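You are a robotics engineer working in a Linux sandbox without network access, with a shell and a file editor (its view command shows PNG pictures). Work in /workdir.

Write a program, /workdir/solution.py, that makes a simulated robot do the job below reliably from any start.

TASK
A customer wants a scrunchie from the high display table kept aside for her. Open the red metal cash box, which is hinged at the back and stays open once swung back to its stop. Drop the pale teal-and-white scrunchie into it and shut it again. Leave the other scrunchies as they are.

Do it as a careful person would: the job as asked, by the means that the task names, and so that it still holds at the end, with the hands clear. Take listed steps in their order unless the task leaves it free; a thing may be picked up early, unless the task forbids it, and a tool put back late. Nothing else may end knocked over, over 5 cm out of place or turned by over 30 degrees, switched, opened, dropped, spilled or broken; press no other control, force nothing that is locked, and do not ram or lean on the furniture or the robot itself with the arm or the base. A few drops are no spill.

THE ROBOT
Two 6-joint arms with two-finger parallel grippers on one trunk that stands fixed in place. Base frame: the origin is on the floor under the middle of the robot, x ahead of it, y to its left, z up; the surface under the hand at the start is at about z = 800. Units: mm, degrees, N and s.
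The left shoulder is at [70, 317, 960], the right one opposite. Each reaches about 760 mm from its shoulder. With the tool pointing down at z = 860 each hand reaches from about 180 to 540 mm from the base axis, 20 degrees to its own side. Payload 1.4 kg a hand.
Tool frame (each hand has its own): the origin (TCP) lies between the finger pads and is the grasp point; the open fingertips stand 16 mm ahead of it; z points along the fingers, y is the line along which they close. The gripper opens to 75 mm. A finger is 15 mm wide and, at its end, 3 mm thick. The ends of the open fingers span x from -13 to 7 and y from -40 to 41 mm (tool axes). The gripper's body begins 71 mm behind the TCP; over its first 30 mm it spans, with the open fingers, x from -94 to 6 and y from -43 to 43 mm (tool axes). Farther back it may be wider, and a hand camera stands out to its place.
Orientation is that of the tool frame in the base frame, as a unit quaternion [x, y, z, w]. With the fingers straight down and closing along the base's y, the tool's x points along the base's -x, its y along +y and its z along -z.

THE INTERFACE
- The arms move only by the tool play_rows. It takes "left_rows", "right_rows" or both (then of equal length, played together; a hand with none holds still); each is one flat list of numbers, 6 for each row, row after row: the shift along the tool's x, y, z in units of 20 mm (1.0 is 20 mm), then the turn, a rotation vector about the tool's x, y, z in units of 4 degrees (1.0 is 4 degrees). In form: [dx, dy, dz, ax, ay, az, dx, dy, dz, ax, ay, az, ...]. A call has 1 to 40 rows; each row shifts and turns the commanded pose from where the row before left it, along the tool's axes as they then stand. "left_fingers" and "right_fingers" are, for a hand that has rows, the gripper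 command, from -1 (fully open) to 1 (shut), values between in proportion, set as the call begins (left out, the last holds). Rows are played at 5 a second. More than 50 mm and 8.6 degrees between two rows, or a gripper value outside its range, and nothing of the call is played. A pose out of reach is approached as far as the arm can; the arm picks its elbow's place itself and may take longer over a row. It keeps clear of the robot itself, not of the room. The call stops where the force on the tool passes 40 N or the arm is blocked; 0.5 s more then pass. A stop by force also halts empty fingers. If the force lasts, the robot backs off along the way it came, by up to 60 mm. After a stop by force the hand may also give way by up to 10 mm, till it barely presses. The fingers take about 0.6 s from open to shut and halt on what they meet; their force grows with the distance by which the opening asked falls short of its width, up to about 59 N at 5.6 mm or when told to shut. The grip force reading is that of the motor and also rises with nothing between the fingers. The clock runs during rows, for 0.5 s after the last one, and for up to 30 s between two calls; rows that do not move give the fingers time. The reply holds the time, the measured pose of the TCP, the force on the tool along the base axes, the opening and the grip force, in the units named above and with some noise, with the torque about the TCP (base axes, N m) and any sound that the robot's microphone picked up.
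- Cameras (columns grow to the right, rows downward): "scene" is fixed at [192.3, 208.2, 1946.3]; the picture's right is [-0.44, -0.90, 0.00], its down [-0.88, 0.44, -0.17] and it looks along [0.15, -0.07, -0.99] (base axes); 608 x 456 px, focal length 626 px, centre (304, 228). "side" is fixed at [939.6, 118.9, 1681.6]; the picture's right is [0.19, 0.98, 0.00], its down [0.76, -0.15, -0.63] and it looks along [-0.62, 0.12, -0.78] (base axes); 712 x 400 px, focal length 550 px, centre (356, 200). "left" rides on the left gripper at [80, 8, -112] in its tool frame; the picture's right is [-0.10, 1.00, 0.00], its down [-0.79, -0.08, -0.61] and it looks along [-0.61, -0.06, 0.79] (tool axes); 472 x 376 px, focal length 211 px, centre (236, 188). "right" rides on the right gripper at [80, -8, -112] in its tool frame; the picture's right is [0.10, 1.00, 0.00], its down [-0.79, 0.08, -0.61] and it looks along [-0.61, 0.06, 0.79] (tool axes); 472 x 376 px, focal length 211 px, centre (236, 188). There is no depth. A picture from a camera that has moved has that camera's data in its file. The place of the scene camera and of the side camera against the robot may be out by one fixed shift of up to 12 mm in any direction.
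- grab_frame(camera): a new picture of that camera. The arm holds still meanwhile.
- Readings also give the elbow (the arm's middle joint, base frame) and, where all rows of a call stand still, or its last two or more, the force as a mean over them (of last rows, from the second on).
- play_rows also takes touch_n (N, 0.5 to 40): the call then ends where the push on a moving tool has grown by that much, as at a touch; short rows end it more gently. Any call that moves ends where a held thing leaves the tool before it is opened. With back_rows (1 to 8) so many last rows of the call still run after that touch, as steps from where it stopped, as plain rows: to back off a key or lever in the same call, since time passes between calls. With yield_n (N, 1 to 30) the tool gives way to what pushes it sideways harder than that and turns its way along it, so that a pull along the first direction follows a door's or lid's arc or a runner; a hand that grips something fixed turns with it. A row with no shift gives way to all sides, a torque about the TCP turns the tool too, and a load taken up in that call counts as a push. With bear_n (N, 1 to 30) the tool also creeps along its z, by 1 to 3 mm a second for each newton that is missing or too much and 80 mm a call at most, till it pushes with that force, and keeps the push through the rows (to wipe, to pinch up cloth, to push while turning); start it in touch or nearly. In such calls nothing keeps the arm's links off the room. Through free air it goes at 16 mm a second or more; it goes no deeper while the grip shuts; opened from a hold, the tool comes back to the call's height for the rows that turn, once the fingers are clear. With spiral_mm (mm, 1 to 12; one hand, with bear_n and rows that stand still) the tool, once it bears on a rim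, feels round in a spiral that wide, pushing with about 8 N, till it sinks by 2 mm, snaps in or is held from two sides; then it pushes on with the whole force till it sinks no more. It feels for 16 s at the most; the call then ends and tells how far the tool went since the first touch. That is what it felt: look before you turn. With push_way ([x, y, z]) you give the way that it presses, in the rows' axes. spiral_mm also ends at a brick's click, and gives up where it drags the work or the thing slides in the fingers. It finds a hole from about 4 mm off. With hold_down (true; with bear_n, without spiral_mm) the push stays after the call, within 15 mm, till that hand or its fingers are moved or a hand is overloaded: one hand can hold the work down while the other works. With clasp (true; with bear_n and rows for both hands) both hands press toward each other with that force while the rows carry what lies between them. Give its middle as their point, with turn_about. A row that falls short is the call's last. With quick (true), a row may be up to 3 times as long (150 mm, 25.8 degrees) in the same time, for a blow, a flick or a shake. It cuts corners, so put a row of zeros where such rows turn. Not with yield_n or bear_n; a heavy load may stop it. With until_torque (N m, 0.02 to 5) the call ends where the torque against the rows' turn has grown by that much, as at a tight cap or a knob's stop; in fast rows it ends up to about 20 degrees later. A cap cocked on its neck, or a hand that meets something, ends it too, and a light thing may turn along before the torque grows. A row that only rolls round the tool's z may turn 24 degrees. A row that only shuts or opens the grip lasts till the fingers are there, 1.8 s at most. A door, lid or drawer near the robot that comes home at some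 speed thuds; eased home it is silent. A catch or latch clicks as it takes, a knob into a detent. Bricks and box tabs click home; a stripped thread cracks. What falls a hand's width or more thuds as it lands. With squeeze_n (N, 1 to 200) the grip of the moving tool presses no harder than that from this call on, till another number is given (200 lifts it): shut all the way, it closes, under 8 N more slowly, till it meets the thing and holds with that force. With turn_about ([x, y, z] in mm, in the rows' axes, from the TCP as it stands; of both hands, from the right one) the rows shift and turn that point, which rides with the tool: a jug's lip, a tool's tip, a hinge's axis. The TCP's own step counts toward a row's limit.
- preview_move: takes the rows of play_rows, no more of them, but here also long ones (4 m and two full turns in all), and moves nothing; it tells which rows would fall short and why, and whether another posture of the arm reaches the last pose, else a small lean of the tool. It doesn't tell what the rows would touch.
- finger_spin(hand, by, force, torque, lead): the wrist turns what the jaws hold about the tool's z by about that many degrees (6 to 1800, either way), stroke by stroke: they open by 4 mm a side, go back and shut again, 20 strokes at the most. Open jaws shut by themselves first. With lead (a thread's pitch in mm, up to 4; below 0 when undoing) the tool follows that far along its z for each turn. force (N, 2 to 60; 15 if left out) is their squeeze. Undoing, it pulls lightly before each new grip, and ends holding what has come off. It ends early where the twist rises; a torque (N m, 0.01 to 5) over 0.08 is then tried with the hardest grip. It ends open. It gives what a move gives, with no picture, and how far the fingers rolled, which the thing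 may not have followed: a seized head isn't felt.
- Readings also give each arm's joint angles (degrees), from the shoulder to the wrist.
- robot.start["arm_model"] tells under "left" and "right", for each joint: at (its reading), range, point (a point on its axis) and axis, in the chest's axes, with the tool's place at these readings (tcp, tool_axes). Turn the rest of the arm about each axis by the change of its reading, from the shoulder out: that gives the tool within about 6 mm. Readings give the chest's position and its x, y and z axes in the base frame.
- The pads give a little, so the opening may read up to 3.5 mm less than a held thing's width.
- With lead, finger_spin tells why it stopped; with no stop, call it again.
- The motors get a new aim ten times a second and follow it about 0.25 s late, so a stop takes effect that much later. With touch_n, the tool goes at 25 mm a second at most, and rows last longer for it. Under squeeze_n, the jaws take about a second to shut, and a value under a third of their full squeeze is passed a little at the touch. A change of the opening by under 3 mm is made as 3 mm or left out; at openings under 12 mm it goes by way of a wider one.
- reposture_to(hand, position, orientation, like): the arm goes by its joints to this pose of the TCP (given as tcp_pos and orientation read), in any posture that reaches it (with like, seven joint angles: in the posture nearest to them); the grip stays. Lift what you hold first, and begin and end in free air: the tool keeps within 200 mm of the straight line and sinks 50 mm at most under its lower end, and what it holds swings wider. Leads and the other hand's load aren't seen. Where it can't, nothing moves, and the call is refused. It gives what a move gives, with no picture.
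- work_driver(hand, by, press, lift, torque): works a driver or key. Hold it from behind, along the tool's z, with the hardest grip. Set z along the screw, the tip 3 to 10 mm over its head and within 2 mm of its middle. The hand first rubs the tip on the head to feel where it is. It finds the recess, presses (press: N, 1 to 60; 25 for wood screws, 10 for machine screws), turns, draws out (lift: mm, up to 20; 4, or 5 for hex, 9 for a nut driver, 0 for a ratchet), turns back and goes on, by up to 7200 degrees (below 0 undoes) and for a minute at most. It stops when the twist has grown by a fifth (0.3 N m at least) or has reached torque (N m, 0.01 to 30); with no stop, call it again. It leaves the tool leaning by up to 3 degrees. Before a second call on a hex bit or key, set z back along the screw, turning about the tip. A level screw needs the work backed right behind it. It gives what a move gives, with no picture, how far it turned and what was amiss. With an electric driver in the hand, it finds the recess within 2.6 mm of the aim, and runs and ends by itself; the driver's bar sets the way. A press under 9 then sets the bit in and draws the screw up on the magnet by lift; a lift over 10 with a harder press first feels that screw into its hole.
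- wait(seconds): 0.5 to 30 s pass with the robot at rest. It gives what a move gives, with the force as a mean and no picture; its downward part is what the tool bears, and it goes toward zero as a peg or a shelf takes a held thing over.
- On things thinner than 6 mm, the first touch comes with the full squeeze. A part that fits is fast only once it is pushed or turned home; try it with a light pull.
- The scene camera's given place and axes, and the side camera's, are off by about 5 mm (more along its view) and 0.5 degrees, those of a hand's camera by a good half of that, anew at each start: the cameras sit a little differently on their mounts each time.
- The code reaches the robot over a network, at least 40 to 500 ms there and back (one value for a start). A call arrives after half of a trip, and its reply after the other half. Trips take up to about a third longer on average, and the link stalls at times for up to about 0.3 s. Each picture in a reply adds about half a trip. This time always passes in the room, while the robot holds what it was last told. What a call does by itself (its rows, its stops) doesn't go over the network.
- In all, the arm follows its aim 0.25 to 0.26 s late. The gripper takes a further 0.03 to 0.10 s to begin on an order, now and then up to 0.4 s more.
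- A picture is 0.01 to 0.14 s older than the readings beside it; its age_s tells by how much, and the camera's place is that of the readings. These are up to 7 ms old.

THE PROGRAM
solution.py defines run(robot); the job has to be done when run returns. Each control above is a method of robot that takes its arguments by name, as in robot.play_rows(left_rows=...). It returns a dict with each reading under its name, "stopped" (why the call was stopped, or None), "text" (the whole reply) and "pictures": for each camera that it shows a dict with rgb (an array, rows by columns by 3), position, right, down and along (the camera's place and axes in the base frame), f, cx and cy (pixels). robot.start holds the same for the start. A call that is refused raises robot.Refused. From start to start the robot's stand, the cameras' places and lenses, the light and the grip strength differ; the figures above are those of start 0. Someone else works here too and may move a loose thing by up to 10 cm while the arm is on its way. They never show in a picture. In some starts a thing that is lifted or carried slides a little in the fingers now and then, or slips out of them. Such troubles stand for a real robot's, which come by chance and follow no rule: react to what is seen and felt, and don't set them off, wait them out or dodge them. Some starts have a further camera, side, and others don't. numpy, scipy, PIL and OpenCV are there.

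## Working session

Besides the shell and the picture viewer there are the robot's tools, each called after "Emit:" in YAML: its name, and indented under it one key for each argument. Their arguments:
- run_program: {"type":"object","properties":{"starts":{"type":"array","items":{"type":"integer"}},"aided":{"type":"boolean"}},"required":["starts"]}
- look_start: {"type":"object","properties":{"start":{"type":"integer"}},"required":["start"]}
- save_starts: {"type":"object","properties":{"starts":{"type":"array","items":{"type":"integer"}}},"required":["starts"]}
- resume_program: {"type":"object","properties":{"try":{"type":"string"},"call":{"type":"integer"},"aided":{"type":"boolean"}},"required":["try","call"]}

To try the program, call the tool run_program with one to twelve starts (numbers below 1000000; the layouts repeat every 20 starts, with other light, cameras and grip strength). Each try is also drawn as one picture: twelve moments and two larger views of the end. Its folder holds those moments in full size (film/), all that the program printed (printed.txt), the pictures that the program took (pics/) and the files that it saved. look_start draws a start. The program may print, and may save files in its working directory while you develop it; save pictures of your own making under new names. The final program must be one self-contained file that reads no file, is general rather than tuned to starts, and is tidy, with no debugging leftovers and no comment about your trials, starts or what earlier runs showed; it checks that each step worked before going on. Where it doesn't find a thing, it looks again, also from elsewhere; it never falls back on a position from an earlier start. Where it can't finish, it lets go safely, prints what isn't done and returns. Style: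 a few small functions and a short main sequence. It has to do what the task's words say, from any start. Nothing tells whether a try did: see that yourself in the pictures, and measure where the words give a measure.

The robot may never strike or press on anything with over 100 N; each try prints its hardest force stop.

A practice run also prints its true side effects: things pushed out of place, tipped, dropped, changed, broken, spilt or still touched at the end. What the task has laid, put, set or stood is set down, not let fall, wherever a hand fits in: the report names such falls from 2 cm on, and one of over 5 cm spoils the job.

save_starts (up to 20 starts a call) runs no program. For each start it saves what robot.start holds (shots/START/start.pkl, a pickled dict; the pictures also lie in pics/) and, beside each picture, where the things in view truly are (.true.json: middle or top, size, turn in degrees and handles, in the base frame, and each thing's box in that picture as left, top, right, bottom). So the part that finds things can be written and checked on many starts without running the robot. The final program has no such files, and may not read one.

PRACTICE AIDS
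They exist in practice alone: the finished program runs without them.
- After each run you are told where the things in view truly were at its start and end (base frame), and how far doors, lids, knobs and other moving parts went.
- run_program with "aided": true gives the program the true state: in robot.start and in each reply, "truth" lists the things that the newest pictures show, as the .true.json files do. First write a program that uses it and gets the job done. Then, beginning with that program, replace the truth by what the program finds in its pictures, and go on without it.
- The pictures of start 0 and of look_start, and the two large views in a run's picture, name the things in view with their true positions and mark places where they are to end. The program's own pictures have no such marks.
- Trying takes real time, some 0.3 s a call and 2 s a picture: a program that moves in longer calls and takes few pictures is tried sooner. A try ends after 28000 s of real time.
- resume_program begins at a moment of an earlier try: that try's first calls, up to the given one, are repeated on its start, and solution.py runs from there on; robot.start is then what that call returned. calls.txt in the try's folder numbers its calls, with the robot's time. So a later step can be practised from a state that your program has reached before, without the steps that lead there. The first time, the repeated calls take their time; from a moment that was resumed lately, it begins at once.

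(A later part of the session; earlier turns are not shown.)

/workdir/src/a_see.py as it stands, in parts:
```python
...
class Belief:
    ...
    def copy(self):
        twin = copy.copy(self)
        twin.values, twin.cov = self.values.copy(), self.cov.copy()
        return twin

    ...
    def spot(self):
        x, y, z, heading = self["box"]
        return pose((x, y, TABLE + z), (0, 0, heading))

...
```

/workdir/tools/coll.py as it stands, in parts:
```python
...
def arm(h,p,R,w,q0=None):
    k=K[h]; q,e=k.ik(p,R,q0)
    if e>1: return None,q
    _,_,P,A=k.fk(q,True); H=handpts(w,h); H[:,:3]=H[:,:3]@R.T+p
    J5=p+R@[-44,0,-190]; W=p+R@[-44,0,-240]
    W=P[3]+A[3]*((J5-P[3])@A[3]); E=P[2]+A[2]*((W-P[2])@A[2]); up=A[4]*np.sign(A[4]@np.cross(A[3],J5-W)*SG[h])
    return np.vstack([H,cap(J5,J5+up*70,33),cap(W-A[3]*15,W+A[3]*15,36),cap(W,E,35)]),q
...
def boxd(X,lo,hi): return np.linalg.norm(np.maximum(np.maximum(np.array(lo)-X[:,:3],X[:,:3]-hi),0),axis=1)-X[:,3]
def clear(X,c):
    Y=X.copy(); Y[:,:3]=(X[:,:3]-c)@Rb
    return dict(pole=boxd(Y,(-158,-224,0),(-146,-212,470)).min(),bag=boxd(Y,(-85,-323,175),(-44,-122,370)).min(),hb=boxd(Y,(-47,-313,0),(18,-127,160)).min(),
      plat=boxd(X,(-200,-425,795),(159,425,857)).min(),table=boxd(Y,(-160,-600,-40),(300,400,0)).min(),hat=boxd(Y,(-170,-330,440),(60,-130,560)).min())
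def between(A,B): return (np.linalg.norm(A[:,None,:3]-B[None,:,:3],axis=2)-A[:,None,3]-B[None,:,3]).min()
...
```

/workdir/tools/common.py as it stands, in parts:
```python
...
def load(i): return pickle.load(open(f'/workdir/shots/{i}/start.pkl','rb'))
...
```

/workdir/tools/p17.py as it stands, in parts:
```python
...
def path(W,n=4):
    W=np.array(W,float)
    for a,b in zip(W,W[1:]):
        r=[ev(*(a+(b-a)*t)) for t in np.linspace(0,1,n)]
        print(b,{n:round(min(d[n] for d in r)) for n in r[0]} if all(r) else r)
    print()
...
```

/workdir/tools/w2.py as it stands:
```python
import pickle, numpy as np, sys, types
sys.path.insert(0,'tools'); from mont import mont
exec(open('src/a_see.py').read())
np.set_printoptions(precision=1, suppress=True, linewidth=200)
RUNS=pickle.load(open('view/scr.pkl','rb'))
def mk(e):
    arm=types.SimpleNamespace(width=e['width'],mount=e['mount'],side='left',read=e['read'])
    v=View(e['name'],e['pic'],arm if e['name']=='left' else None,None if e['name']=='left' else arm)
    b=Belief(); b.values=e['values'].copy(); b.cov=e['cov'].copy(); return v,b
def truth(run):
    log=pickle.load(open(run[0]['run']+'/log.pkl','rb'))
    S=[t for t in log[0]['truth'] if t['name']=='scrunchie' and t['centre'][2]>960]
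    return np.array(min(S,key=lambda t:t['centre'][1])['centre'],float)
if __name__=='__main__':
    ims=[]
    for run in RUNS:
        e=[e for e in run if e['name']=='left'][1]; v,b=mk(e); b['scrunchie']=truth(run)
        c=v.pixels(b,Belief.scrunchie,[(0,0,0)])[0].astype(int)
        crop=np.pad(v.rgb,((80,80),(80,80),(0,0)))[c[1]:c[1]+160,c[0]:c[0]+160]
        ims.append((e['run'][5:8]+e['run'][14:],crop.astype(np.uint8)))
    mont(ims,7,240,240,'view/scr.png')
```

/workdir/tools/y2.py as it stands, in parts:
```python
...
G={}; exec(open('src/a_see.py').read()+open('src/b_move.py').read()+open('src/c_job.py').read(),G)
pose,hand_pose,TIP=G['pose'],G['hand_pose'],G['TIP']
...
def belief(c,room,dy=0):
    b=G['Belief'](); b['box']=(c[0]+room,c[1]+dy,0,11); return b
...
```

```bash
cd /workdir && sed -n 300,600p src/c_job.py
```

```text
    right = rig.right
    if lift_lip(rig) and not lid_is_free(rig):
        way = way_to_wall(rig.belief)
        if rig.move(right, *way, right_fingers=jaws(PROP)) and prop_wall(rig):
            pry(rig)
        rig.move(right, rig.where(right) @ pose((0, 0, -40)), step=8)
        passed = 1 + np.argmin([norm((goal - rig.where(right))[:3, 3]) for goal in way])
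        rig.move(right, *way[:passed][::-1], step=20)
    if not lid_is_free(rig):
        return False
    follow_lip(rig, "lid")
    rig.move(rig.left, at_lip(rig.belief, 22, 56), step=8, still=2)
    return lid_is_free(rig)


def slide_box(rig, part):
    """Slides the box by its lip back to its spot, where the lid swings clear of its neighbours."""
    for _ in range(4):
        follow_lip(rig, part)
        off = inv(rig.belief.spot()) @ rig.spot
        SHOW(rig, f'slide {off[:2, 3]} {apply(off, HINGE)[1]:.1f}')
        if not holds_lip(rig) or np.all(np.abs([*off[:2, 3], apply(off, HINGE)[1]]) < (12, 6, 5)):
            break
        goal = rig.spot @ inv(rig.belief.spot()) @ rig.belief.true("left", rig.left.aim)
        rig.move(rig.left, goal, step=5, turn=2, still=1)
    return holds_lip(rig)


def swing_open(rig):
    """Takes the lip along its arc. The hand tilts along as far as it can, or it rolls off the lip."""
    steep, last = (rig.steepest(rig.left, lambda pitch: [at_lip(rig.belief, angle + 2, pitch + 2)],
                                range(82, 45, -6)) for angle in (85, LID_STOP))
    angles = np.linspace(rig.belief["lid"][0] + 4, LID_STOP, 20)
    pitches = np.interp(angles, (10, 45, 85, LID_STOP), (50, 78, steep, last))
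    rig.move(rig.left, *[at_lip(rig.belief, angle, pitch) for angle, pitch in zip(angles, pitches)],
             step=10, still=2, squeeze_n=30)
    SHOW(rig, f'swing {steep} {last}')


def let_go(rig):
    rig.relax(rig.left)
    rig.grip(rig.left, 75)
    rig.move(rig.left, shifted(rig.where(rig.left), rig.belief.spot()[:3, :3] @ (-50, 0, 15)), step=12)
    rig.belief.reset("tilt", 0, 0.05)
    rig.belief.loosen("box", (5, 5, 0, 2))


def open_box(rig):
    if box_is_open(rig):
        return True
    if pinch_lip(rig):
        if rig.spot is None:
            rig.spot = rig.belief.spot() @ pose((0, 2, 0))
        if free_catch(rig) and slide_box(rig, "lid"):
            swing_open(rig)
        elif slide_box(rig, "tilt"):
            rig.belief.reset("tilt", 0, 0.05)
            rig.move(rig.left, at_lip(rig.belief, 0), step=5, still=1)
    let_go(rig)
    return box_is_open(rig)


# ---------------------------------------------------------------- the scrunchie

ASTRIDE = 54  # the opening that puts one finger into the ring's middle


def astride(belief, wall, roll, pitch, out=None):
    """The hand's pose astride a ring's wall, `out` mm short of it, or else clear above it."""
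    slope, tip = np.radians(min(90, pitch + 10)), max(wall[2] - 11, TABLE + 7)
    if out is None:
        out = max(80, (CLEAR - tip) / np.sin(slope))
    place = (-out * np.cos(slope), 0, tip + out * np.sin(slope))
    return pose((*wall[:2], 0), (0, 0, belief["box"][3])) @ hand_pose(place, 0, pitch, roll, (2, 0, 15))


def ring_grasp(belief):
    """Where to take the scrunchie's wall, and the hand's roll: at its right, or its top if it leans."""
    lean, right = belief["lean"], belief["box"][3] - 90
    way = np.degrees(np.arctan2(lean[0], -lean[1])) if norm(lean) > 15 else right
    return apply(belief.scrunchie() @ pose(turn=(0, 0, way)), (29, 0, 0)), (right - way + 90) % 180 - 90


def at_ring(belief, pitch, out=None):
    return astride(belief, *ring_grasp(belief), pitch, out)


def holds_scrunchie(rig):
    return 4 < rig.left.width < 40


def ring_pitch(rig, limit=78):
    """The steepest pitch at which the scrunchie is within reach, with some to spare."""
    return rig.steepest(rig.left, lambda pitch: [at_ring(rig.belief, pitch + 3, out) for out in (None, 50)],
                        range(limit, 45, -5))


def locate_scrunchie(rig):
    """Looks at it from two places above, which gives its height and tells whether it leans."""
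    survey(rig, "teal scrunchie", scrunchie_guesses, spot_scrunchie)
    pitch, views = ring_pitch(rig), []
    for side in (80, 0):
        above = shifted(at_ring(rig.belief, pitch), rig.belief.box()[:3, :3] @ (-20, side, 0))
        rig.move(rig.left, above, still=1, left_fingers=jaws(ASTRIDE))
        views.append(rig.view("left"))
        if not rig.accept(spot_scrunchie(views[-1], [rig.belief], 160)):
            return False
    return rig.accept(match_scrunchie(views, leaning_guesses(rig.belief)))


def pick_scrunchie(rig, pitch):
    def goal(out=None):
        return at_ring(rig.belief, pitch, out)

    left = rig.left
    rig.move(left, goal())
    lead = line_up(rig, left, goal, lambda: sight_scrunchie(rig), 60, 35, (3, 3, 5))
    if lead is not None and rig.move(left, shifted(goal(0), lead), step=6, still=2):
        SAY('down', apply(inv(rig.belief.scrunchie()) @ rig.where(left), TIP) @ rig.belief.box()[:3, :3], left.force)
        rig.grip(left, 0, squeeze_n=20)
        SAY('grip', left.width)
    rig.move(left, goal(), step=10)
    return holds_scrunchie(rig)


def carry_scrunchie(rig, pitch):
    """Takes it over the box; tells whether it is still held and the box stands open below it."""
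    rig.move(rig.left, in_box(rig.belief, (20, 130, 240), 0, pitch), step=20)
    rig.move(rig.left, in_box(rig.belief, (-25, -20, 170), 0, pitch), step=20, still=1)
    return (sight_box(rig) or box_is_open(rig)) and holds_scrunchie(rig)


def lay_scrunchie(rig, wall, roll, pitch):
    """Lets it go just above a place and takes the hand away again."""
    def goal(out):
        return astride(rig.belief, wall, roll, pitch, out)

    left = rig.left
    rig.move(left, goal(80), step=15)
    rig.move(left, goal(40), step=12)
    rig.move(left, goal(12), step=6, still=1)
    SHOW(rig, 'laid')
    rig.relax(left)
    rig.grip(left, ASTRIDE)
    rig.move(left, goal(110), step=15)


def put_back(rig):
    """Returns the scrunchie to where it was taken from, if it is held."""
    if holds_scrunchie(rig):
        pitch = -np.degrees(np.arcsin(rig.where(rig.left)[2, 2]))
        step_aside(rig)
        rig.move(rig.left, at_ring(rig.belief, pitch))
        lay_scrunchie(rig, *ring_grasp(rig.belief), pitch)


def scrunchie_in_box(rig):
    """Looks for the ring's shape on the red floor of the box."""
    view, guess = rig.view("left"), rig.belief.copy()
    guess.reset("scrunchie", apply(guess.box(), (0, 0, 16)), (50, 80, 10))
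    guess.reset("lean", 0, 1)
    score, shift = view.search(guess, SCRUNCHIE_PARTS, plainness, 72)
    fitted, share = view.fit(guess, SCRUNCHIE_PARTS, plainness, ["scrunchie", "ruffle"], shift, grain=1.5)
    place = apply(inv(fitted.box()), fitted["scrunchie"])
    NOTE("scrunchie", view, fitted, SCRUNCHIE_PARTS, plainness, score, f'in box {place}', share)
    return score > 0.4 and share > 0.3 and all(abs(place) < (55, 95, 40))


def stow_scrunchie(rig):
    if locate_scrunchie(rig):
        pitch = ring_pitch(rig, 78 if rig.belief["scrunchie"][2] > TABLE + 100 else 50)
        SAY('pitch', pitch)
        if pick_scrunchie(rig, pitch) and carry_scrunchie(rig, pitch):
            lay_scrunchie(rig, apply(rig.belief.box(), (0, -19, 18)), 0, pitch)
    put_back(rig)
    return box_is_open(rig) and scrunchie_in_box(rig)


# ---------------------------------------------------------------- shutting

CAGE = 62  # the opening with the lid's edge between the fingers


def at_edge(belief, angle, pitch, depth, upper, gap=0):
    """The pose with the lid's front edge between the fingers, `depth` mm up the upper or lower pad."""
    edge, pad = ((-80, 55, 78), CAGE / 2 - gap) if upper else ((-83, 55, 53), -CAGE / 2)
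    return belief.lid(angle) @ hand_pose(edge, 0, pitch - angle, 90, (3, pad, 16 - depth))


def lower_lid(rig):
    """Tips the lid forward with the upper finger and lets it down on the lower one."""
    def around(depth, pitch):
        return at_edge(rig.belief, LID_STOP, pitch, depth, True, 10)

    left = rig.left
    top = rig.steepest(left, lambda pitch: [around(-25, pitch), around(25, pitch)], range(70, 44, -5))
    rig.move(left, in_box(rig.belief, (20, 55, 260), 0, top, 45), around(-25, top),
             still=1, left_fingers=jaws(CAGE))
    if not (sight_box(rig) and rig.move(left, around(25, top), step=8, still=1)):
        rig.move(left, around(-25, top), in_box(rig.belief, (20, 55, 260), 0, top, 45), step=12)
        return
    SHOW(rig, 'caged')
    tipping = [at_edge(rig.belief, angle, np.interp(angle, (80, LID_STOP), (66, top)), 25, True)
               for angle in range(LID_STOP, 74, -5)]
    sinking = [at_edge(rig.belief, angle, np.interp(angle, (10, 60), (44, 66)),
                       np.interp(angle, (10, 60), (22, 30)), False) for angle in range(60, 9, -5)]
    rig.move(left, *tipping, step=6)
    SHOW(rig, 'tipped')
    rig.move(left, *sinking, step=9, still=1)
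    SHOW(rig, 'low')
    rig.move(left, at_edge(rig.belief, 4, 44, 18, False), step=5, still=1)
    SHOW(rig, 'down')
    for _ in range(2):
        if rig.move(left, at_edge(rig.belief, 1, 44, -22, False), step=4, left_fingers=-1):
            break
    rig.move(left, in_box(rig.belief, (-90, 40, 140), 0, 60, 70))


def press_lid(rig):
    """Presses the lid's front down till the catch takes."""
    left, above = rig.left, in_box(rig.belief, (-58, 0, 125), 0, 75)
    rig.move(left, above, left_fingers=1)
    rig.move(left, in_box(rig.belief, (-58, 0, 81), 0, 75), step=8, still=1)
    calm = left.aim
    for force in range(5, 26, 5):
        if not rig.clicked:
            rig.push(left, calm, (0, 0, -force), step=5)
            SHOW(rig, f'press {force}')
    rig.move(left, above, step=12)


def shut_box(rig):
    rig.clicked = False
    if box_is_open(rig):
        lower_lid(rig)
        if box_is_open(rig):
            return False
    if not rig.clicked:
        press_lid(rig)
        box_is_open(rig)
    return rig.belief["lid"][0] < (50 if rig.clicked else 2)


# ---------------------------------------------------------------- the job

def run(robot):
    rig = Rig(robot)
    to_do = {"open the cash box": open_box, "put the teal scrunchie into it": stow_scrunchie,
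             "shut the cash box": shut_box}
    try:
        survey(rig, "cash box", box_guesses, match_box)
        for name, step in list(to_do.items()):
            if not any(SAY('TRY', name) or step(rig) for _ in range(5)):
                break
            del to_do[name]
    except (Unfinished, robot.Refused) as reason:
        print("Stopped:", reason)
        put_back(rig)
    SHOW(rig, 'end')
    rig.grip(rig.left, 75)
    step_aside(rig)
    print("Not done: " + ", ".join(to_do) if to_do else "Done.")
```

```bash
cd /workdir && ls tools && cat tools/y2.py && cat tools/coll.py && cat src/x_exp.py && cat src/x_drop.py && cat tools/sm.sh
```

```text
an.py
ba.py
boss.py
cap.py
coll.py
common.py
dv.py
fing.py
fr.py
front.py
g.py
guard.py
jo.py
jo2.py
kin.py
mm.py
mom.py
mont.py
o.sh
p10.py
p11.py
p12.py
p13.py
p14.py
p15.py
p16.py
p17.py
p18.py
p19.py
p2.py
p20.py
p3.py
p4.py
p5.py
p6.py
p7.py
p8.py
p9.py
pathchk.py
pl.sh
pm.py
reach.py
replay.py
shape.py
shape2.py
sm.sh
steps.py
stiff.py
stiff2.py
sum.py
t1.py
t2.py
t3.py
t4.py
t5.py
u1.py
u10.py
u11.py
u2.py
u3.py
u4.py
u5.py
u6.py
u7.py
u8.py
u9.py
v1.py
v2.py
v3.py
v4.py
w1.py
w2.py
w3.py
w4.py
y1.py
y2.py
y3.py
y4.py
import sys,os,pickle; sys.path.insert(0,"/workdir/tools"); os.chdir("/workdir")
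from coll import *
from scipy.spatial.transform import Slerp
G={}; exec(open('src/a_see.py').read()+open('src/b_move.py').read()+open('src/c_job.py').read(),G)
pose,hand_pose,TIP=G['pose'],G['hand_pose'],G['TIP']
def chk(way,c,show=True):
    q=None; out=[]
    for a,b in zip(way,way[1:]):
        best={}
        for t in np.linspace(0,1,7):
            A,q=arm('right',a[:3,3]*(1-t)+b[:3,3]*t,Slerp([0,1],Rot.from_matrix([a[:3,:3],b[:3,:3]]))(t).as_matrix(),52,q)
            if A is None: best['ik']=-1; continue
            d=clear(A,np.array(c,float))
            for k in d: best[k]=min(best.get(k,999),round(d[k]))
        out.append(best)
        if show: print('   ',b[:3,3],best)
    return out
def belief(c,room,dy=0):
    b=G['Belief'](); b['box']=(c[0]+room,c[1]+dy,0,11); return b
home=hand_pose((306,-300,884),0,90)
if __name__=='__main__':
  for c,room in(((386,172,800),54),((386,172,800),66),((422,208,800),28),((457,243,800),0)):
    b=belief(c,room); print(c,room)
    chk([home]+G['way_to_wall'](b)+[G['at_wall'](b,0)],c)
from common import *
from kin import *
from scipy.spatial import cKDTree
np.set_printoptions(precision=0,suppress=True,linewidth=200)
st=load(0); Rb=Rot.from_euler('z',11,degrees=True).as_matrix()
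K={h:Kin(st,h) for h in('left','right')}
def cap(a,b,r,n=None):
    a,b=np.array(a,float),np.array(b,float); n=n or max(2,int(np.linalg.norm(b-a)/max(r/2,5)))
    return np.c_[np.linspace(a,b,n),np.full(n,r)]
def handpts(w,h):
    P=[]
    for z,x0,x1,t in((14,-6,7,3),(0,-20,7,4),(-15,-34,7,7),(-36,-56,7,15),(-53,-74,7,23),(-68,-91,7,30)):
        for s in(1,-1):
            for y in (w/2+2,w/2+t-2): P.append(cap((x0+2,s*y,z),(x1-2,s*y,z),2))
    for y in(-35,-12,12,35): P.append(cap((-86,y,-79),(-2,y,-79),8))
    if w<20: P+=[cap((-86,y,-64),(2,y,-64),4) for y in(-39,39)]
    P+=[cap((-44,0,-110),(-44,0,-180),31),cap((-14,0,-122),(80,0,-122),6),np.array([[86,8 if h=='left' else -8,-120,16]])]
    return np.vstack(P)
def arm(h,p,R,w,q0=None):
    k=K[h]; q,e=k.ik(p,R,q0)
    if e>1: return None,q
    _,_,P,A=k.fk(q,True); H=handpts(w,h); H[:,:3]=H[:,:3]@R.T+p
    J5=p+R@[-44,0,-190]; W=p+R@[-44,0,-240]
    W=P[3]+A[3]*((J5-P[3])@A[3]); E=P[2]+A[2]*((W-P[2])@A[2]); up=A[4]*np.sign(A[4]@np.cross(A[3],J5-W)*SG[h])
    return np.vstack([H,cap(J5,J5+up*70,33),cap(W-A[3]*15,W+A[3]*15,36),cap(W,E,35)]),q
SG={'left':1,'right':1}
for h in K:
    k=K[h]; p,R=np.array(st[h+'_tcp_pos']),tool(0,90,0); _,q=arm(h,p,R,75); _,_,P,A=k.fk(q,True); J5=p+R@[-44,0,-190]; W=P[3]+A[3]*((J5-P[3])@A[3])
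    out=np.r_[(p-P[0])[:2],0]; up=A[4]*np.sign(A[4]@np.cross(A[3],J5-W)); SG[h]=np.sign(up@out)
def boxd(X,lo,hi): return np.linalg.norm(np.maximum(np.maximum(np.array(lo)-X[:,:3],X[:,:3]-hi),0),axis=1)-X[:,3]
def clear(X,c):
    Y=X.copy(); Y[:,:3]=(X[:,:3]-c)@Rb
    return dict(pole=boxd(Y,(-158,-224,0),(-146,-212,470)).min(),bag=boxd(Y,(-85,-323,175),(-44,-122,370)).min(),hb=boxd(Y,(-47,-313,0),(18,-127,160)).min(),
      plat=boxd(X,(-200,-425,795),(159,425,857)).min(),table=boxd(Y,(-160,-600,-40),(300,400,0)).min(),hat=boxd(Y,(-170,-330,440),(60,-130,560)).min())
def between(A,B): return (np.linalg.norm(A[:,None,:3]-B[None,:,:3],axis=2)-A[:,None,3]-B[None,:,3]).min()
PLAT=880
if __name__=='__main__':
    res={}
    for c in((386,172,800),(457,243,800)):
        c=np.array(c,float); R=tool(11,52,0); LA,q=arm('left',c+Rb@[-83,0,57]-R@[-2,0,16],R,66); print(q,{k:round(v) for k,v in clear(LA,c).items()})
        for l in(-20,-45,-70,-95):
          for hd in(10,20,30,40):
            q=None
            for ph in(25,32,40,50):
              for roll in(-90,-45,0,45,90):
                R=tool(11+hd,ph,roll); A,q=arm('right',c+Rb@[-80,l,20]-R@[3,0,16],R,0,q)
                key=(l,hd,ph,roll)
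                if A is None: res.setdefault(key,[]).append(dict(ik=-99)); q=None; continue
                d=clear(A,c); d['left']=between(A,LA); d['table']+=15
                Y=A.copy(); Y[:,:3]=(A[:,:3]-c)@Rb; d['lid']=boxd(Y,(-83,-125,50),(83,125,82)).min()+20
                res.setdefault(key,[]).append(d)
    sc=sorted(((min(min(d.values()) for d in v),k,v) for k,v in res.items()),key=lambda t:-t[0])
    for s,k,v in sc[:22]: print(round(s),k,{n:round(min(d[n] for d in v)) for n in v[0]})


def run(robot):
    import pickle
    robot = robot.r
    rig = Rig(robot); right = rig.right
    step_aside(rig)
    rig.play({right: [hand_pose((220, -280, 1000), 20, 75), hand_pose((160, -140, 1000), 40, 52)]}, right_fingers=jaws(52))
    rng = np.random.default_rng(1); out = []
    for k in range(900):
        y = rng.uniform(-180, 130)
        p = (rng.uniform(110, 230) + 0.45 * max(y + 60, 0), y, rng.uniform(880, 1080) - 0.3 * max(y, 0), rng.uniform(15, 85), rng.uniform(20, 75), rng.uniform(-40, 95))
        g = hand_pose(p[:3], *p[3:])
        t = robot.preview_move(right_rows=np.ravel(rows_between(right.aim, g, 1)).tolist())['text']
        out.append((p, t))
    pickle.dump(out, open('probe.pkl', 'wb'))
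    rig.play({right: [hand_pose((220, -280, 1000), 20, 75)]})
    left = rig.left
    def show(t): print(t, (left.read - left.aim)[:3, 3].round(1), turn_of(inv(left.aim) @ left.read).round(1))
    rig.play({left: [left.aim]}, still=2); show('before')
    robot.play_rows(left_rows=[1, 0, 0, 0, 0, 0] + [0] * 12); rig.play({left: [left.aim]}, still=2); show('desynced')
    for _ in range(2):
        r = robot.reposture_to(hand='left', position=left.aim[:3, 3].tolist(), orientation=Rotation.from_matrix(left.aim[:3, :3]).as_quat().tolist(), like=left.angles.tolist())
        left.note(r); show('reposed'); print([x for x in r['text'].split('\n') if not x.startswith(('left_', 'right_', 'chest'))], list(r.get('pictures', [])))
    a = left.aim
    for d in (30, -30):
        rig.play({left: [shifted(a, (d, d, 0)), a]}, still=2); show('there and back')


DROPS = []
plain_carry = carry_scrunchie
def carry_scrunchie(rig, pitch):
    if DROPS: return plain_carry(rig, pitch)
    DROPS.append(1)
    rng = np.random.default_rng(int(abs(rig.robot.start['pictures']['scene']['position'][0]) * 10))
    a, b = rig.where(rig.left), in_box(rig.belief, (20, 130, 240), 0, pitch)
    f = rng.uniform(-0.3, 1.5); g = shifted(a, (b - a)[:3, 3] * max(f, 0) + (0, 0, 150 * min(f, 0)))
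    rig.move(rig.left, g, step=20); rig.grip(rig.left, 40); rig.grip(rig.left, 0, squeeze_n=20)
    SAY('DROP', round(f, 2)); print('drop at', round(f, 2))
    return plain_carry(rig, pitch)
plain_init = Rig.__init__
def init(self, robot):
    plain_init(self, robot)
    if int(abs(robot.start['pictures']['scene']['position'][1]) * 10) % 2: self.fixed = ['scene']
    print(self.fixed)
Rig.__init__ = init
for d in /workdir/runs/$1_*; do echo "== ${d##*/} side:$(ls $d/pics | grep -c side.png)"; grep -E "^(${2:-TRY|pinch|foot|swing|grip|in box|press|  ! })" $d/out.txt | grep -v 'fall short' | sed -E 's/ +/ /g; s/\[ /[/g; s/ r \[.* box/ box/' | cut -c1-${3:-110} | tr '\n' '|'; echo; done
```

View /workdir/start0/pics/000_scene.png

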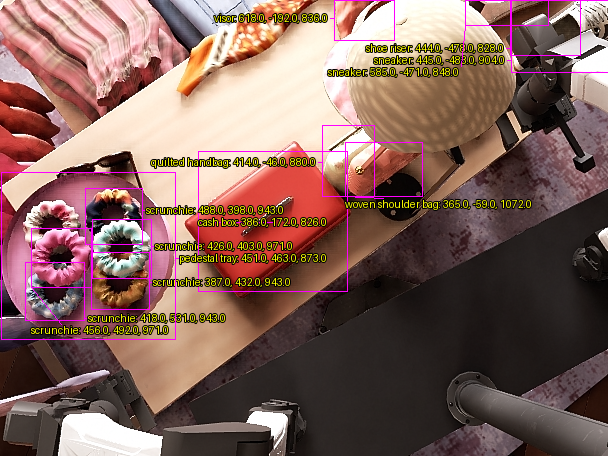

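View /workdir/start0/pics/000_side.png

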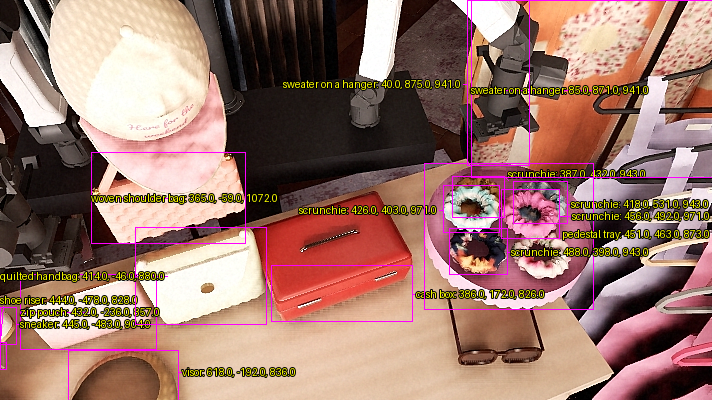

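```bash
cd /workdir && cat tools/y3.py tools/y4.py && python3 tools/y2.py && python3 - <<'E'
import pickle,numpy as np
np.set_printoptions(precision=0,suppress=True,linewidth=200)
P=pickle.load(open('view/probe.pkl','rb'))
print(type(P[0]),len(P[0]))
for e in sorted([e for e in P if 'body' in str(e[1])],key=lambda e:e[0][1]): print(np.array(e[0]), np.array(e[3]) if e[3] is not None else None)
E
```

```text
from y2 import *
import re,collections
P=pickle.load(open('runs/057_start0/probe.pkl','rb'))
def why(t):
    if 'fall short' not in t: return 'ok'
    return re.search(r'row 1: ([^;(]*)',t).group(1).strip()
print(collections.Counter(why(t) for _,t in P))
q0=np.array(pickle.load(open('runs/057_start0/log.pkl','rb'))[0]['right_joint angles'])[[0,1,3,4,5,6]]
g=hand_pose((160,-140,1000),40,52); _,q0=arm('right',g[:3,3],g[:3,:3],52,q0)
D=[]
for p,t in P:
    g=hand_pose(p[:3],*p[3:]); A,q=arm('right',g[:3,3],g[:3,:3],52,q0); D.append((p,why(t),A,q))
print(collections.Counter((w,A is not None) for _,w,A,_ in D))
pickle.dump(D,open('view/probe.pkl','wb'))
from y2 import *
D=[d for d in pickle.load(open('view/probe.pkl','rb')) if d[2] is not None and (d[1]=='ok' or 'body' in d[1])]
y=np.array(['body' in d[1] for d in D]); X=[d[2] for d in D]
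def dist(th): return np.array([min(boxd(A,(-200,-425,700),(th[0],425,th[1])).min(), boxd(A,(-200,-th[3],700),(th[2],th[3],th[4])).min()) for A in X])
def loss(th):
    d=dist(th[:5])-th[5]; return np.logaddexp(0,np.where(y,d,-d)/4).sum()
from scipy.optimize import minimize
best=None
for t0 in ([159,857,60,100,1000,10],[159,857,30,300,1000,10],[159,857,80,60,1200,10],[159,857,0,100,900,20]):
    r=minimize(loss,t0,method='Powell',options=dict(maxiter=6,xtol=.02)); d=dist(r.x[:5])-r.x[5]
    print(r.x,round(r.fun,1),((d<0)!=y).sum())
    if best is None or r.fun<best.fun: best=r
d=dist(best.x[:5])-best.x[5]
for i in np.flatnonzero((d<0)!=y): print(np.array(D[i][0]),y[i],round(d[i]))
(386, 172, 800) 54
    [ 220. -280. 1000.] {'pole': 126, 'bag': 68, 'hb': 97, 'plat': 117, 'table': 68, 'hat': 61}
    [ 160. -140. 1000.] {'pole': 89, 'bag': 106, 'hb': 192, 'plat': 127, 'table': 201, 'hat': 35}
    [261. -21. 953.] {'pole': -5, 'bag': 32, 'hb': 85, 'plat': 104, 'table': 138, 'hat': 51}
    [278.  67. 932.] {'pole': -2, 'bag': 6, 'hb': 56, 'plat': 67, 'table': 110, 'hat': 51}
    [295. 103. 862.] {'pole': 34, 'bag': 6, 'hb': 47, 'plat': 30, 'table': 28, 'hat': 74}
    [349. 145. 830.] {'pole': 21, 'bag': 33, 'hb': 5, 'plat': 20, 'table': -2, 'hat': 108}
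(386, 172, 800) 66
    [ 220. -280. 1000.] {'pole': 126, 'bag': 68, 'hb': 97, 'plat': 117, 'table': 68, 'hat': 61}
    [ 160. -140. 1000.] {'pole': 89, 'bag': 106, 'hb': 192, 'plat': 127, 'table': 201, 'hat': 35}
    [273. -21. 953.] {'pole': -8, 'bag': 20, 'hb': 73, 'plat': 105, 'table': 138, 'hat': 45}
    [290.  67. 932.] {'pole': -8, 'bag': -2, 'hb': 44, 'plat': 68, 'table': 110, 'hat': 45}
    [307. 103. 862.] {'pole': 26, 'bag': -2, 'hb': 35, 'plat': 30, 'table': 28, 'hat': 72}
    [361. 145. 830.] {'pole': 12, 'bag': 31, 'hb': -3, 'plat': 26, 'table': -2, 'hat': 105}
(422, 208, 800) 28
    [ 220. -280. 1000.] {'pole': 168, 'bag': 114, 'hb': 142, 'plat': 117, 'table': 79, 'hat': 101}
    [ 160. -140. 1000.] {'pole': 140, 'bag': 155, 'hb': 232, 'plat': 127, 'table': 220, 'hat': 84}
    [271.  15. 953.] {'pole': 2, 'bag': 57, 'hb': 111, 'plat': 105, 'table': 138, 'hat': 68}
    [288. 103. 932.] {'pole': 2, 'bag': 31, 'hb': 80, 'plat': 68, 'table': 110, 'hat': 68}
    [305. 139. 862.] {'pole': 32, 'bag': 31, 'hb': 73, 'plat': 30, 'table': 28, 'hat': 83}
    [359. 181. 830.] {'pole': 43, 'bag': 45, 'hb': 24, 'plat': 25, 'table': -2, 'hat': 147}
(457, 243, 800) 0
    [ 220. -280. 1000.] {'pole': 210, 'bag': 158, 'hb': 187, 'plat': 117, 'table': 106, 'hat': 145}
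    [ 160. -140. 1000.] {'pole': 190, 'bag': 203, 'hb': 274, 'plat': 127, 'table': 245, 'hat': 133}
    [278.  50. 953.] {'pole': 22, 'bag': 85, 'hb': 138, 'plat': 106, 'table': 142, 'hat': 90}
    [295. 138. 932.] {'pole': 22, 'bag': 59, 'hb': 107, 'plat': 69, 'table': 110, 'hat': 89}
    [312. 174. 862.] {'pole': 37, 'bag': 59, 'hb': 101, 'plat': 30, 'table': 28, 'hat': 98}
    [366. 216. 830.] {'pole': 59, 'bag': 59, 'hb': 50, 'plat': 29, 'table': -2, 'hat': 186}
<class 'tuple'> 4
[ 154. -177.  913.   50.   72.   24.] [ 45. -35. 144.  53.  88.  20.]
[ 187. -177.  926.   82.   31.    3.] [  2. -43. 154.  52.  32. -68.]
[ 118. -176.  897.   58.   48.    9.] [ 67. -73. 161.  51.  96.  15.]
[ 187. -175.  944.   31.   31.   24.] [ 57. -79. 161.  42. 112.  38.]
[ 130. -174.  942.   52.   40.   79.] [  6. -82. 158.  64.  57.  46.]
[ 165. -174. 1017.   68.   29.  -39.] [ 30. -75. 145.  55.  57. -60.]
[ 127. -172.  939.   39.   44.    0.] [ 92. -61. 151.  59. 125.  43.]
[ 120. -171.  937.   38.   49.    3.] [ 89. -57. 149.  60. 121.  46.]
[ 177. -170.  963.   24.   52.  -24.] [ 69. -44. 140.  54. 116.  14.]
[ 208. -167.  985.   79.   29.   20.] [  3. -38. 141.  54.  32. -44.]
[ 131. -166.  918.   53.   45.   89.] [ 22. -83. 163.  59.  69.  67.]
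[ 138. -166.  992.   45.   31.    1.] [ 98. -69. 146.  58. 133.  35.]
[ 131. -164.  884.   52.   35.  -34.] [108. -74. 170.  45. 133.   7.]
[ 134. -163.  893.   47.   72.  -19.] [ 68. -33. 147.  48.  97.   1.]
[ 133. -161.  994.   36.   21.   -1.] [125. -49. 145.  83. 159.  88.]
[ 116. -160.  922.   25.   74.  -40.] [ 78. -27. 138.  60. 103.  13.]
[ 197. -157.  902.   36.   35.   87.] [ 27. -85. 175.  36.  83.  81.]
[ 203. -156.  915.   43.   35.   30.] [ 34. -67. 166.  26.  83.  25.]
[ 166. -154.  887.   82.   23.  -12.] [  8. -62. 173.  35.  28. -64.]
[ 148. -154.  931.   67.   40.  -28.] [ 64. -73. 159.  44.  88. -30.]
[ 212. -153.  887.   22.   26.  -31.] [ 81. -44. 173.   4. 140.   4.]
[ 112. -151.  935.   47.   22.  -21.] [132. -51. 158.  62. 157.  59.]
[ 113. -151. 1034.   77.   28.    6.] [ 41. -72. 140.  55.  58. -12.]
[ 173. -148. 1051.   45.   20.  -11.] [ 83. -69. 143.  41. 125.   3.]
[ 125. -148.  901.   25.   52.  -27.] [ 93. -34. 149.  48. 124.  36.]
[ 157. -148.  907.   54.   52.  -22.] [ 68. -51. 156.  38.  99. -11.]
[ 193. -144.  938.   70.   51.   33.] [ 30. -37. 145.  41.  66.  -0.]
[ 142. -144.  947.   77.   34.   52.] [ 18. -58. 157.  43.  44.   9.]
[ 153. -143.  899.   57.   34.   -4.] [ 66. -77. 169.  33.  97.   1.]
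[ 187. -143.  929.   64.   24.    6.] [ 26. -74. 169.  25.  56. -12.]
[ 145. -143. 1015.   76.   30.   -4.] [ 37. -65. 143.  49.  57. -26.]
[ 183. -142.  927.   51.   49.   14.] [ 48. -48. 152.  36.  88.  11.]
[ 139. -140.  921.   17.   27.  -23.] [110. -22. 149.  59. 153.  73.]
[ 160. -139.  940.   34.   33.   92.] [ 76. -85. 167.  49. 124. 118.]
[ 156. -139.  948.   76.   43.  -29.] [ 54. -60. 152.  43.  74. -44.]
[ 211. -136.  942.   67.   27.   24.] [ 17. -51. 161.  19.  47.  -5.]
[ 115. -135.  937.   68.   29.  -22.] [ 99. -82. 164.  41. 117.  -6.]
[ 171. -132.  909.   65.   35.  -22.] [ 56. -68. 167.  26.  82. -27.]
[ 220. -128.  911.   68.   37.    9.] [ 29. -41. 159.  16.  60. -17.]
[ 172. -128.  902.   64.   37.   24.] [ 39. -59. 166.  22.  70.   9.]
[ 209. -125.  940.   59.   40.  -11.] [ 46. -49. 154.  25.  79. -20.]
[ 167. -119.  957.   58.   34.  -26.] [ 73. -62. 156.  30. 102. -18.]
[ 188. -118.  933.   28.   40.  -38.] [ 82. -35. 150.  30. 128.   3.]
[ 121. -117.  908.   80.   63.  -13.] [ 73. -34. 146.  41.  87. -19.]
[ 116. -112.  974.   64.   35.  -14.] [ 92. -60. 150.  39. 112.   3.]
[ 166. -109.  949.   23.   33.  -32.] [ 94. -31. 146.  38. 142.  26.]
[ 187. -106.  985.   55.   32.    3.] [ 58. -56. 150.  27.  93.   5.]
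[ 141. -102.  882.   78.   22.    2.] [ 48. -68. 175.  12.  62. -12.]
[ 149. -102.  955.   68.   30.   -7.] [ 66. -65. 160.  25.  89.  -8.]
[ 208. -102.  919.   59.   29.   21.] [ 40. -50. 167.   4.  73.  11.]
[ 122. -101.  885.   52.   62.  -22.] [ 83. -26. 148.  33. 104.   6.]
[ 192. -100.  894.   58.   49.  -34.] [ 65. -35. 157.  17.  94. -29.]
[125. -90. 896.  72.  30. -36.] [ 89. -64. 174.  10. 105. -27.]
[167. -89. 930.  80.  38.  36.] [ 41. -40. 155.  20.  60.   9.]
[175. -87. 967.  71.  25.  10.] [ 47. -57. 160.  15.  68.  -1.]
[131. -79. 882.  31.  26. -39.] [108. -13. 157.  11. 151.  23.]
[131. -76. 889.  60.  46.  -9.] [ 81. -35. 158.  15. 104.   7.]
[ 117.  -67. 1008.   18.   24.  -29.] [111.  -8. 120.  73. 156.  67.]
[121. -62. 904.  50.  34. -21.] [ 99. -32. 159.  10. 129.  13.]
[144. -47. 883.  57.  32. -39.] [ 92. -26. 166. -13. 119. -19.]
[123. -44. 929.  30.  38. -23.] [100. -15. 138.  33. 137.  36.]
[ 139.  -33. 1066.   23.   21.   -5.] [103. -17. 116.  58. 157.  60.]
[186.   3. 886.  66.  21.  48.] [ 58.  -4. 171. -56.  83.  45.]
[164.  58. 885.  34.  43.  60.] [ 82.   1. 139.   5. 123.  97.]
[214.  65. 866.  63.  20.  24.] [ 65.  13. 156. -60.  92.  24.]
[276.  67. 874.  61.  23.  39.] [ 53.  15. 147. -49.  83.  35.]
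[176.  81. 876.  50.  23. -14.] [ 86.  11. 147. -40. 122.   2.]
[208.  88. 893.  18.  21.  10.] [ 87.  17. 127.  -8. 151.  53.]
[210. 122. 844.  29.  44.  -4.] [ 80.  27. 111.   8. 124.  36.]
```

```bash
cd /workdir && cat tools/kin.py && nproc && cat > tools/y5.py <<'E'
from y2 import *
from scipy.optimize import minimize
import multiprocessing as mp
CASES=[((386,172,800),70,-6),((386,172,800),54,4),((457,243,800),0,0)]
LEFT={}
for c,room,dy in CASES:
    b=belief(c,room,dy); b['tilt']=11; g=G['at_lip'](b,0); LEFT[c,room]=arm('left',g[:3,3],g[:3,:3],68)[0]
def way(v,b):
    return [hand_pose((220,-280,1000),20,75),hand_pose(v[0:3],*v[3:6]),hand_pose(v[6:9],*v[9:12]),b.spot()@hand_pose(v[12:15],*v[15:18],TIP),G['at_wall'](b,75,26)]
def margins(v,show=False):
    M=[]
    for c,room,dy in CASES:
        b=belief(c,room,dy); W=way(v,b); q=np.array([10,-10,130,60,90,0.]); Bi=np.linalg.inv(b.spot())
        for a,e in zip(W,W[1:]):
            best={}
            for t in np.linspace(0,1,6)[1:]:
                A,q=arm('right',a[:3,3]*(1-t)+e[:3,3]*t,Slerp([0,1],Rot.from_matrix([a[:3,:3],e[:3,:3]]))(t).as_matrix(),52,q)
                if A is None: return np.array([-200.])
                d=clear(A,np.array(c,float)); d['table']+=20; d['plat']+=10
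                Y=A.copy(); Y[:,:3]=G['apply'](Bi,A[:,:3]); d['box']=boxd(Y,(-85,-125,0),(83,125,112)).min()
                d['left']=between(A[::3],LEFT[c,room][::3])
                d['elbow']=(150-q[2])*2; d['q2']=(q[1]+62)*2; d['q5']=(140-q[4])*2;d['q6']=(112-abs(q[5]))*2+20
                d['trunk']=(np.linalg.norm(A[:,:2],axis=1)-A[:,3]).min()-40
                for k in d: best[k]=min(best.get(k,999),d[k])
                M+=list(d.values())
            if show: print(c[0],room,e[:3,3],{k:round(x) for k,x in best.items() if x<60})
    return np.array(M)
def cost(v):
    m=margins(v); return np.log(np.exp(-np.minimum(m,300)/12).sum())*12
v0=np.array([160,-140,1000,40,52,0, 200,-20,970,40,50,0, -190,-40,120,33,38,30.])
if __name__=='__main__':
    margins(v0,True); print(cost(v0),flush=True)
    rng=np.random.default_rng(0); sig=np.tile([15,20,15,8,6,12],3).astype(float); mean=v0.copy()
    with mp.Pool() as P:
        for it in range(22):
            X=mean+sig*rng.standard_normal((32,18)); f=np.array(P.map(cost,X)); o=np.argsort(f)[:8]
            sig=0.75*sig+0.25*np.sqrt(((X[o]-mean)**2).mean(0)); mean=X[o].mean(0); print(it,f[o[0]].round(1),mean,flush=True)
    margins(mean,True)
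E
time python3 -c "
import sys; sys.path.insert(0,'tools')
from y5 import *
margins(v0,True); print(cost(v0))"
```

```text
import numpy as np
from scipy.spatial.transform import Rotation as Rot
from scipy.optimize import least_squares
class Kin:
    def __init__(s,start,hand='left'):
        m=start['arm_model'][hand]; s.idx=[0,1,3,4,5,6]
        s.at=np.array(m['at'])[s.idx]; s.rng=np.array(m['range'])[s.idx]
        s.pt=np.array(m['point'])[s.idx]+start['chest position']; s.ax=np.array(m['axis'])[s.idx]
        s.ax/=np.linalg.norm(s.ax,axis=1)[:,None]
        s.tcp=np.array(m['tcp'])+start['chest position']; s.R=Rot.from_matrix(np.array(m['tool_axes']).T).as_matrix()
    def fk(s,q,full=False):
        R=np.eye(3); t=np.zeros(3); P=[];A=[]
        for a,p,d in zip(s.ax,s.pt,np.radians(np.asarray(q)-s.at)):
            P.append(R@p+t);A.append(R@a)
            r=Rot.from_rotvec(a*d).as_matrix(); t=t+R@(p-r@p); R=R@r
        if full: return R@s.tcp+t,R@s.R,np.array(P),np.array(A)
        return R@s.tcp+t,R@s.R
    def ik(s,p,R,q0=None):
        q0=s.at if q0 is None else q0
        def res(q):
            a,b=s.fk(q); return np.r_[a-p,200*Rot.from_matrix(b@R.T).as_rotvec()]
        r=least_squares(res,np.clip(q0,s.rng[:,0]+1e-3,s.rng[:,1]-1e-3),bounds=(s.rng[:,0],s.rng[:,1]))
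        return r.x,np.linalg.norm(r.fun)
def tool(yaw,pitch,roll):
    """yaw: heading, pitch: below horizontal (90 = down), roll about tool z"""
    R0=np.array([[-1,0,0],[0,1,0],[0,0,-1.]])
    return Rot.from_euler('z',yaw,degrees=True).as_matrix()@Rot.from_euler('y',pitch-90,degrees=True).as_matrix()@R0@Rot.from_euler('z',roll,degrees=True).as_matrix()
2
386 70 [ 160. -140. 1000.] {'hat': 38, 'elbow': 37, 'q2': 37}
386 70 [200. -20. 970.] {'pole': 23, 'elbow': 37, 'q2': 49}
386 70 [270.  82. 932.] {'pole': 24, 'bag': 13, 'left': 22, 'elbow': 48}
386 70 [311.  97. 862.] {'pole': 31, 'bag': 1, 'hb': 33, 'plat': 41, 'table': 48, 'box': 45, 'left': 28, 'elbow': 17, 'q5': 59, 'q6': 48}
386 54 [ 160. -140. 1000.] {'hat': 38, 'elbow': 37, 'q2': 37}
386 54 [200. -20. 970.] {'pole': 23, 'elbow': 37, 'q2': 49}
386 54 [254.  92. 932.] {'pole': 28, 'bag': 27, 'left': 22, 'elbow': 49}
386 54 [295. 107. 862.] {'pole': 40, 'bag': 12, 'hb': 47, 'plat': 40, 'table': 48, 'box': 45, 'left': 28, 'elbow': 18, 'q5': 53, 'q6': 44}
457 0 [ 160. -140. 1000.] {'elbow': 37, 'q2': 37}
457 0 [200. -20. 970.] {'elbow': 37, 'q2': 49}
457 0 [271. 159. 932.] {'pole': 50, 'left': 22, 'elbow': 54}
457 0 [312. 174. 862.] {'pole': 49, 'plat': 41, 'table': 48, 'box': 45, 'left': 28, 'elbow': 53, 'q5': 49, 'q6': 42}
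29.109005445946394
real	0m7.119s
user	0m6.352s
sys	0m0.288s
```

```bash
cd /workdir && cp src/c_job.py src/c_job_v13.py && cp src/b_move.py src/b_move_v13.py && cp src/a_see.py src/a_see_v13.py && (OMP_NUM_THREADS=1 OPENBLAS_NUM_THREADS=1 nohup python3 tools/y5.py > view/y5.txt 2>&1 &) ; ls runs | tail -30; cat tools/w4.py; cat tools/replay.py; grep -h "in box" runs/05[3-6]*/out.txt
```

```text
052_start20
052_start25
052_start26
052_start27
052_start30
052_start31
052_start32
053_start16
053_start30
053_start31
053_start33
053_start34
053_start36
054_start0
055_start41
055_start42
055_start44
055_start45
055_start46
055_start47
055_start48
056_start0
056_start1
056_start2
056_start3
056_start4
056_start42
056_start47
056_start5
057_start0
exec(open('tools/w2.py').read().split("if __name__")[0])
np.set_printoptions(precision=2)
TR=pickle.load(open('view/scr_truth.pkl','rb'))
def col(v,b,fr,P):
    at=v.pixels(b,fr,P).astype(np.float32); c=cv2.remap(v.rgb,at[None],None,cv2.INTER_LINEAR)[0]
    r,g,bl=np.log(c+25).T; return r-g,g-bl,c[:,1]
for run,T in list(zip(RUNS,TR))[::2]:
    L=[e for e in run if e['name']=='left']
    v,b=mk(L[-2]); 
    band=[(r*np.cos(a),r*np.sin(a),z) for a in np.radians(range(120,241,6)) for r,z in ((30,14),(34,13),(38,10),(41,6))]
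    b['scrunchie']=T+[-2,0,6]
    x,y,g=col(v,b,Belief.scrunchie,band); i=np.argsort(x)[-25:]
    v2,b2=mk(L[-1]); tx,ty,tg=col(v2,b2,Belief.box,[(d,l,0) for d in (-170,-150,-130) for l in (-30,30,90)])
    print(run[0]['run'][5:],'band',np.array([x[i].mean(),y[i].mean()]),int(g[i].mean()),'table',np.array([np.median(tx),np.median(ty)]),int(np.median(tg)))
import pickle,os,sys,copy,numpy as np,cv2
def replay(run,src=None):
    """re-runs a try's program on its logged replies; gives the module and (label,belief,left,right,last views) at each view"""
    d='/workdir/runs/'+run; L=pickle.load(open(d+'/log.pkl','rb')); os.makedirs('/tmp/rp',exist_ok=True); os.chdir('/tmp/rp')
    m={}; exec(open(src or d+'/solution.py').read(),m); it=iter(L[1:]); got=[]
    class Fake:
        start=L[0]; Refused=KeyError
        def __getattr__(s,n): return lambda **k: next(it)
    view=m['Rig'].view
    def v(s,c):
        r=view(s,c); got.append((r,s.belief.copy(),copy.copy(s.left),copy.copy(s.right))); return r
    m['Rig'].view=v
    try: m['run'](Fake())
    except StopIteration: pass
    os.chdir('/workdir'); return m,got
def wire(m,view,belief,parts,k=3,gamma=.55):
    im=cv2.resize(view.rgb,None,fx=k,fy=k,interpolation=cv2.INTER_CUBIC).clip(0,255); im=(255*(im/255.)**gamma).astype(np.uint8)[...,::-1].copy()
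    for (solid,fr),col in parts:
        for (a,b),(f,g) in zip(solid.ends,solid.faces):
            if solid.planes[f,:3]@solid.planes[g,:3]>.999: continue
            u=(view.pixels(belief,fr,[a,b])+.5)*k-.5
            cv2.line(im,tuple(np.int32(u[0]*8)),tuple(np.int32(u[1]*8)),col,1,cv2.LINE_AA,3)
    return im[::-1,::-1]
in box [ 87.6 220.6 175.8]
in box [ 75.6 220.1 176.8]
in box [23.3  6.3  5.7]
in box [ 66.4 228.9 177.7]
in box [-2.2  7.5 18.8]
in box [ 85.3 233.2 180.2]
in box [27.7  6.4  1.4]
in box [ 92.3 200.9 176.7]
in box [32.8 10.6  1.4]
in box [ 81.2 223.  179.6]
in box [ 75.5 213.4 176. ]
in box [ 1.2 12.6 21. ]
in box [ 78.  223.7 179.8]
in box [ 88.1 216.9 175.9]
in box [32.3  9.9 -0.3]
in box [ 78.5 222.7 177.4]
in box [12.8  4.4  5.6]
in box [ 86.6 214.  177. ]
in box [ 93.7 225.7 177.8]
in box [ 81.6 222.1 176.8]
in box [ 4.3  7.  17.2]
  fit20 scr left 0.22 in box [ 0.  0. 16.] sh 0.00 [1.9] lean [0. 0.]/0 err [ 125.  -219.2    3.4]
  fit27 scr left 0.22 in box [-119.7  -61.5   15.5] sh 0.41 [-9.8] lean [0. 0.]/0 err [  13.6 -298.6    2.9]
  fit34 scr left 0.23 in box [-113.4   -8.1   15.6] sh 0.45 [-10.3] lean [0. 0.]/0 err [   9.9 -244.6    2.7]
  fit41 scr left 0.21 in box [-115.8  -61.2   16.1] sh 0.38 [-8.5] lean [0. 0.]/0 err [  13.9 -299.     3.2]
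  fit48 scr left 0.24 in box [-113.4  -13.6   15.5] sh 0.32 [-4.6] lean [0. 0.]/0 err [   7.7 -251.3    2.6]
  fit27 scr left 0.45 in box [-26.2  63.4  19.9] sh 0.95 [-2.] lean [0. 0.]/180 err [16.2 -2.1 -0.5]
  fit20 scr left 0.24 in box [-125.6  -60.1   15.6] sh 0.39 [1.5] lean [0. 0.]/13 err [-118.8 -280.2 -149.4]
  fit30 scr left 0.67 in box [ 6.6  7.5 16.1] sh 1.00 [0.8] lean [0. 0.]/0 err [ 8.7 -4.8 -0.6]
  fit56 scr left 0.36 in box [-20.3 -32.   17.7] sh 0.16 [2.9] lean [0. 0.]/29 err [ -19.2 -268.4 -143.8]
  fit67 scr left 0.67 in box [-13.1 -40.3   5.7] sh 0.94 [3.] lean [0. 0.]/0 err [17.9 -6.9 -7.3]
  fit22 scr left 0.23 in box [-119.1   -0.1   15.1] sh 0.45 [-0.2] lean [0. 0.]/22 err [-126.6 -242.1 -151.9]
  fit31 scr left 0.74 in box [ 14.  -45.2  17.8] sh 0.98 [1.9] lean [0. 0.]/0 err [11.1 -4.5 -1.9]
  fit26 scr left 0.22 in box [-123.6  -66.3   15.4] sh 0.30 [0.4] lean [0. 0.]/40 err [-117.4 -305.8 -147.1]
  fit35 scr left 0.72 in box [  7.1 -32.9  16.4] sh 1.00 [2.1] lean [0. 0.]/0 err [8.1 1.9 0. ]
  fit17 scr left 0.21 in box [-126.6  -70.6   16.1] sh 0.35 [2.3] lean [0. 0.]/13 err [-108.7 -278.8 -141.8]
  fit26 scr left 0.74 in box [ 8.2  6.5 13.1] sh 1.00 [2.2] lean [0. 0.]/0 err [ 3.  -3.5 -1.5]
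  fit17 scr left 0.24 in box [-124.2  -61.4   15.9] sh 0.32 [1.] lean [0. 0.]/13 err [-128.6 -283.8 -147.9]
  fit25 scr left 0.69 in box [ 5.9  4.1 20. ] sh 0.97 [1.5] lean [0. 0.]/0 err [ 4.5 -4.2  4.3]
```

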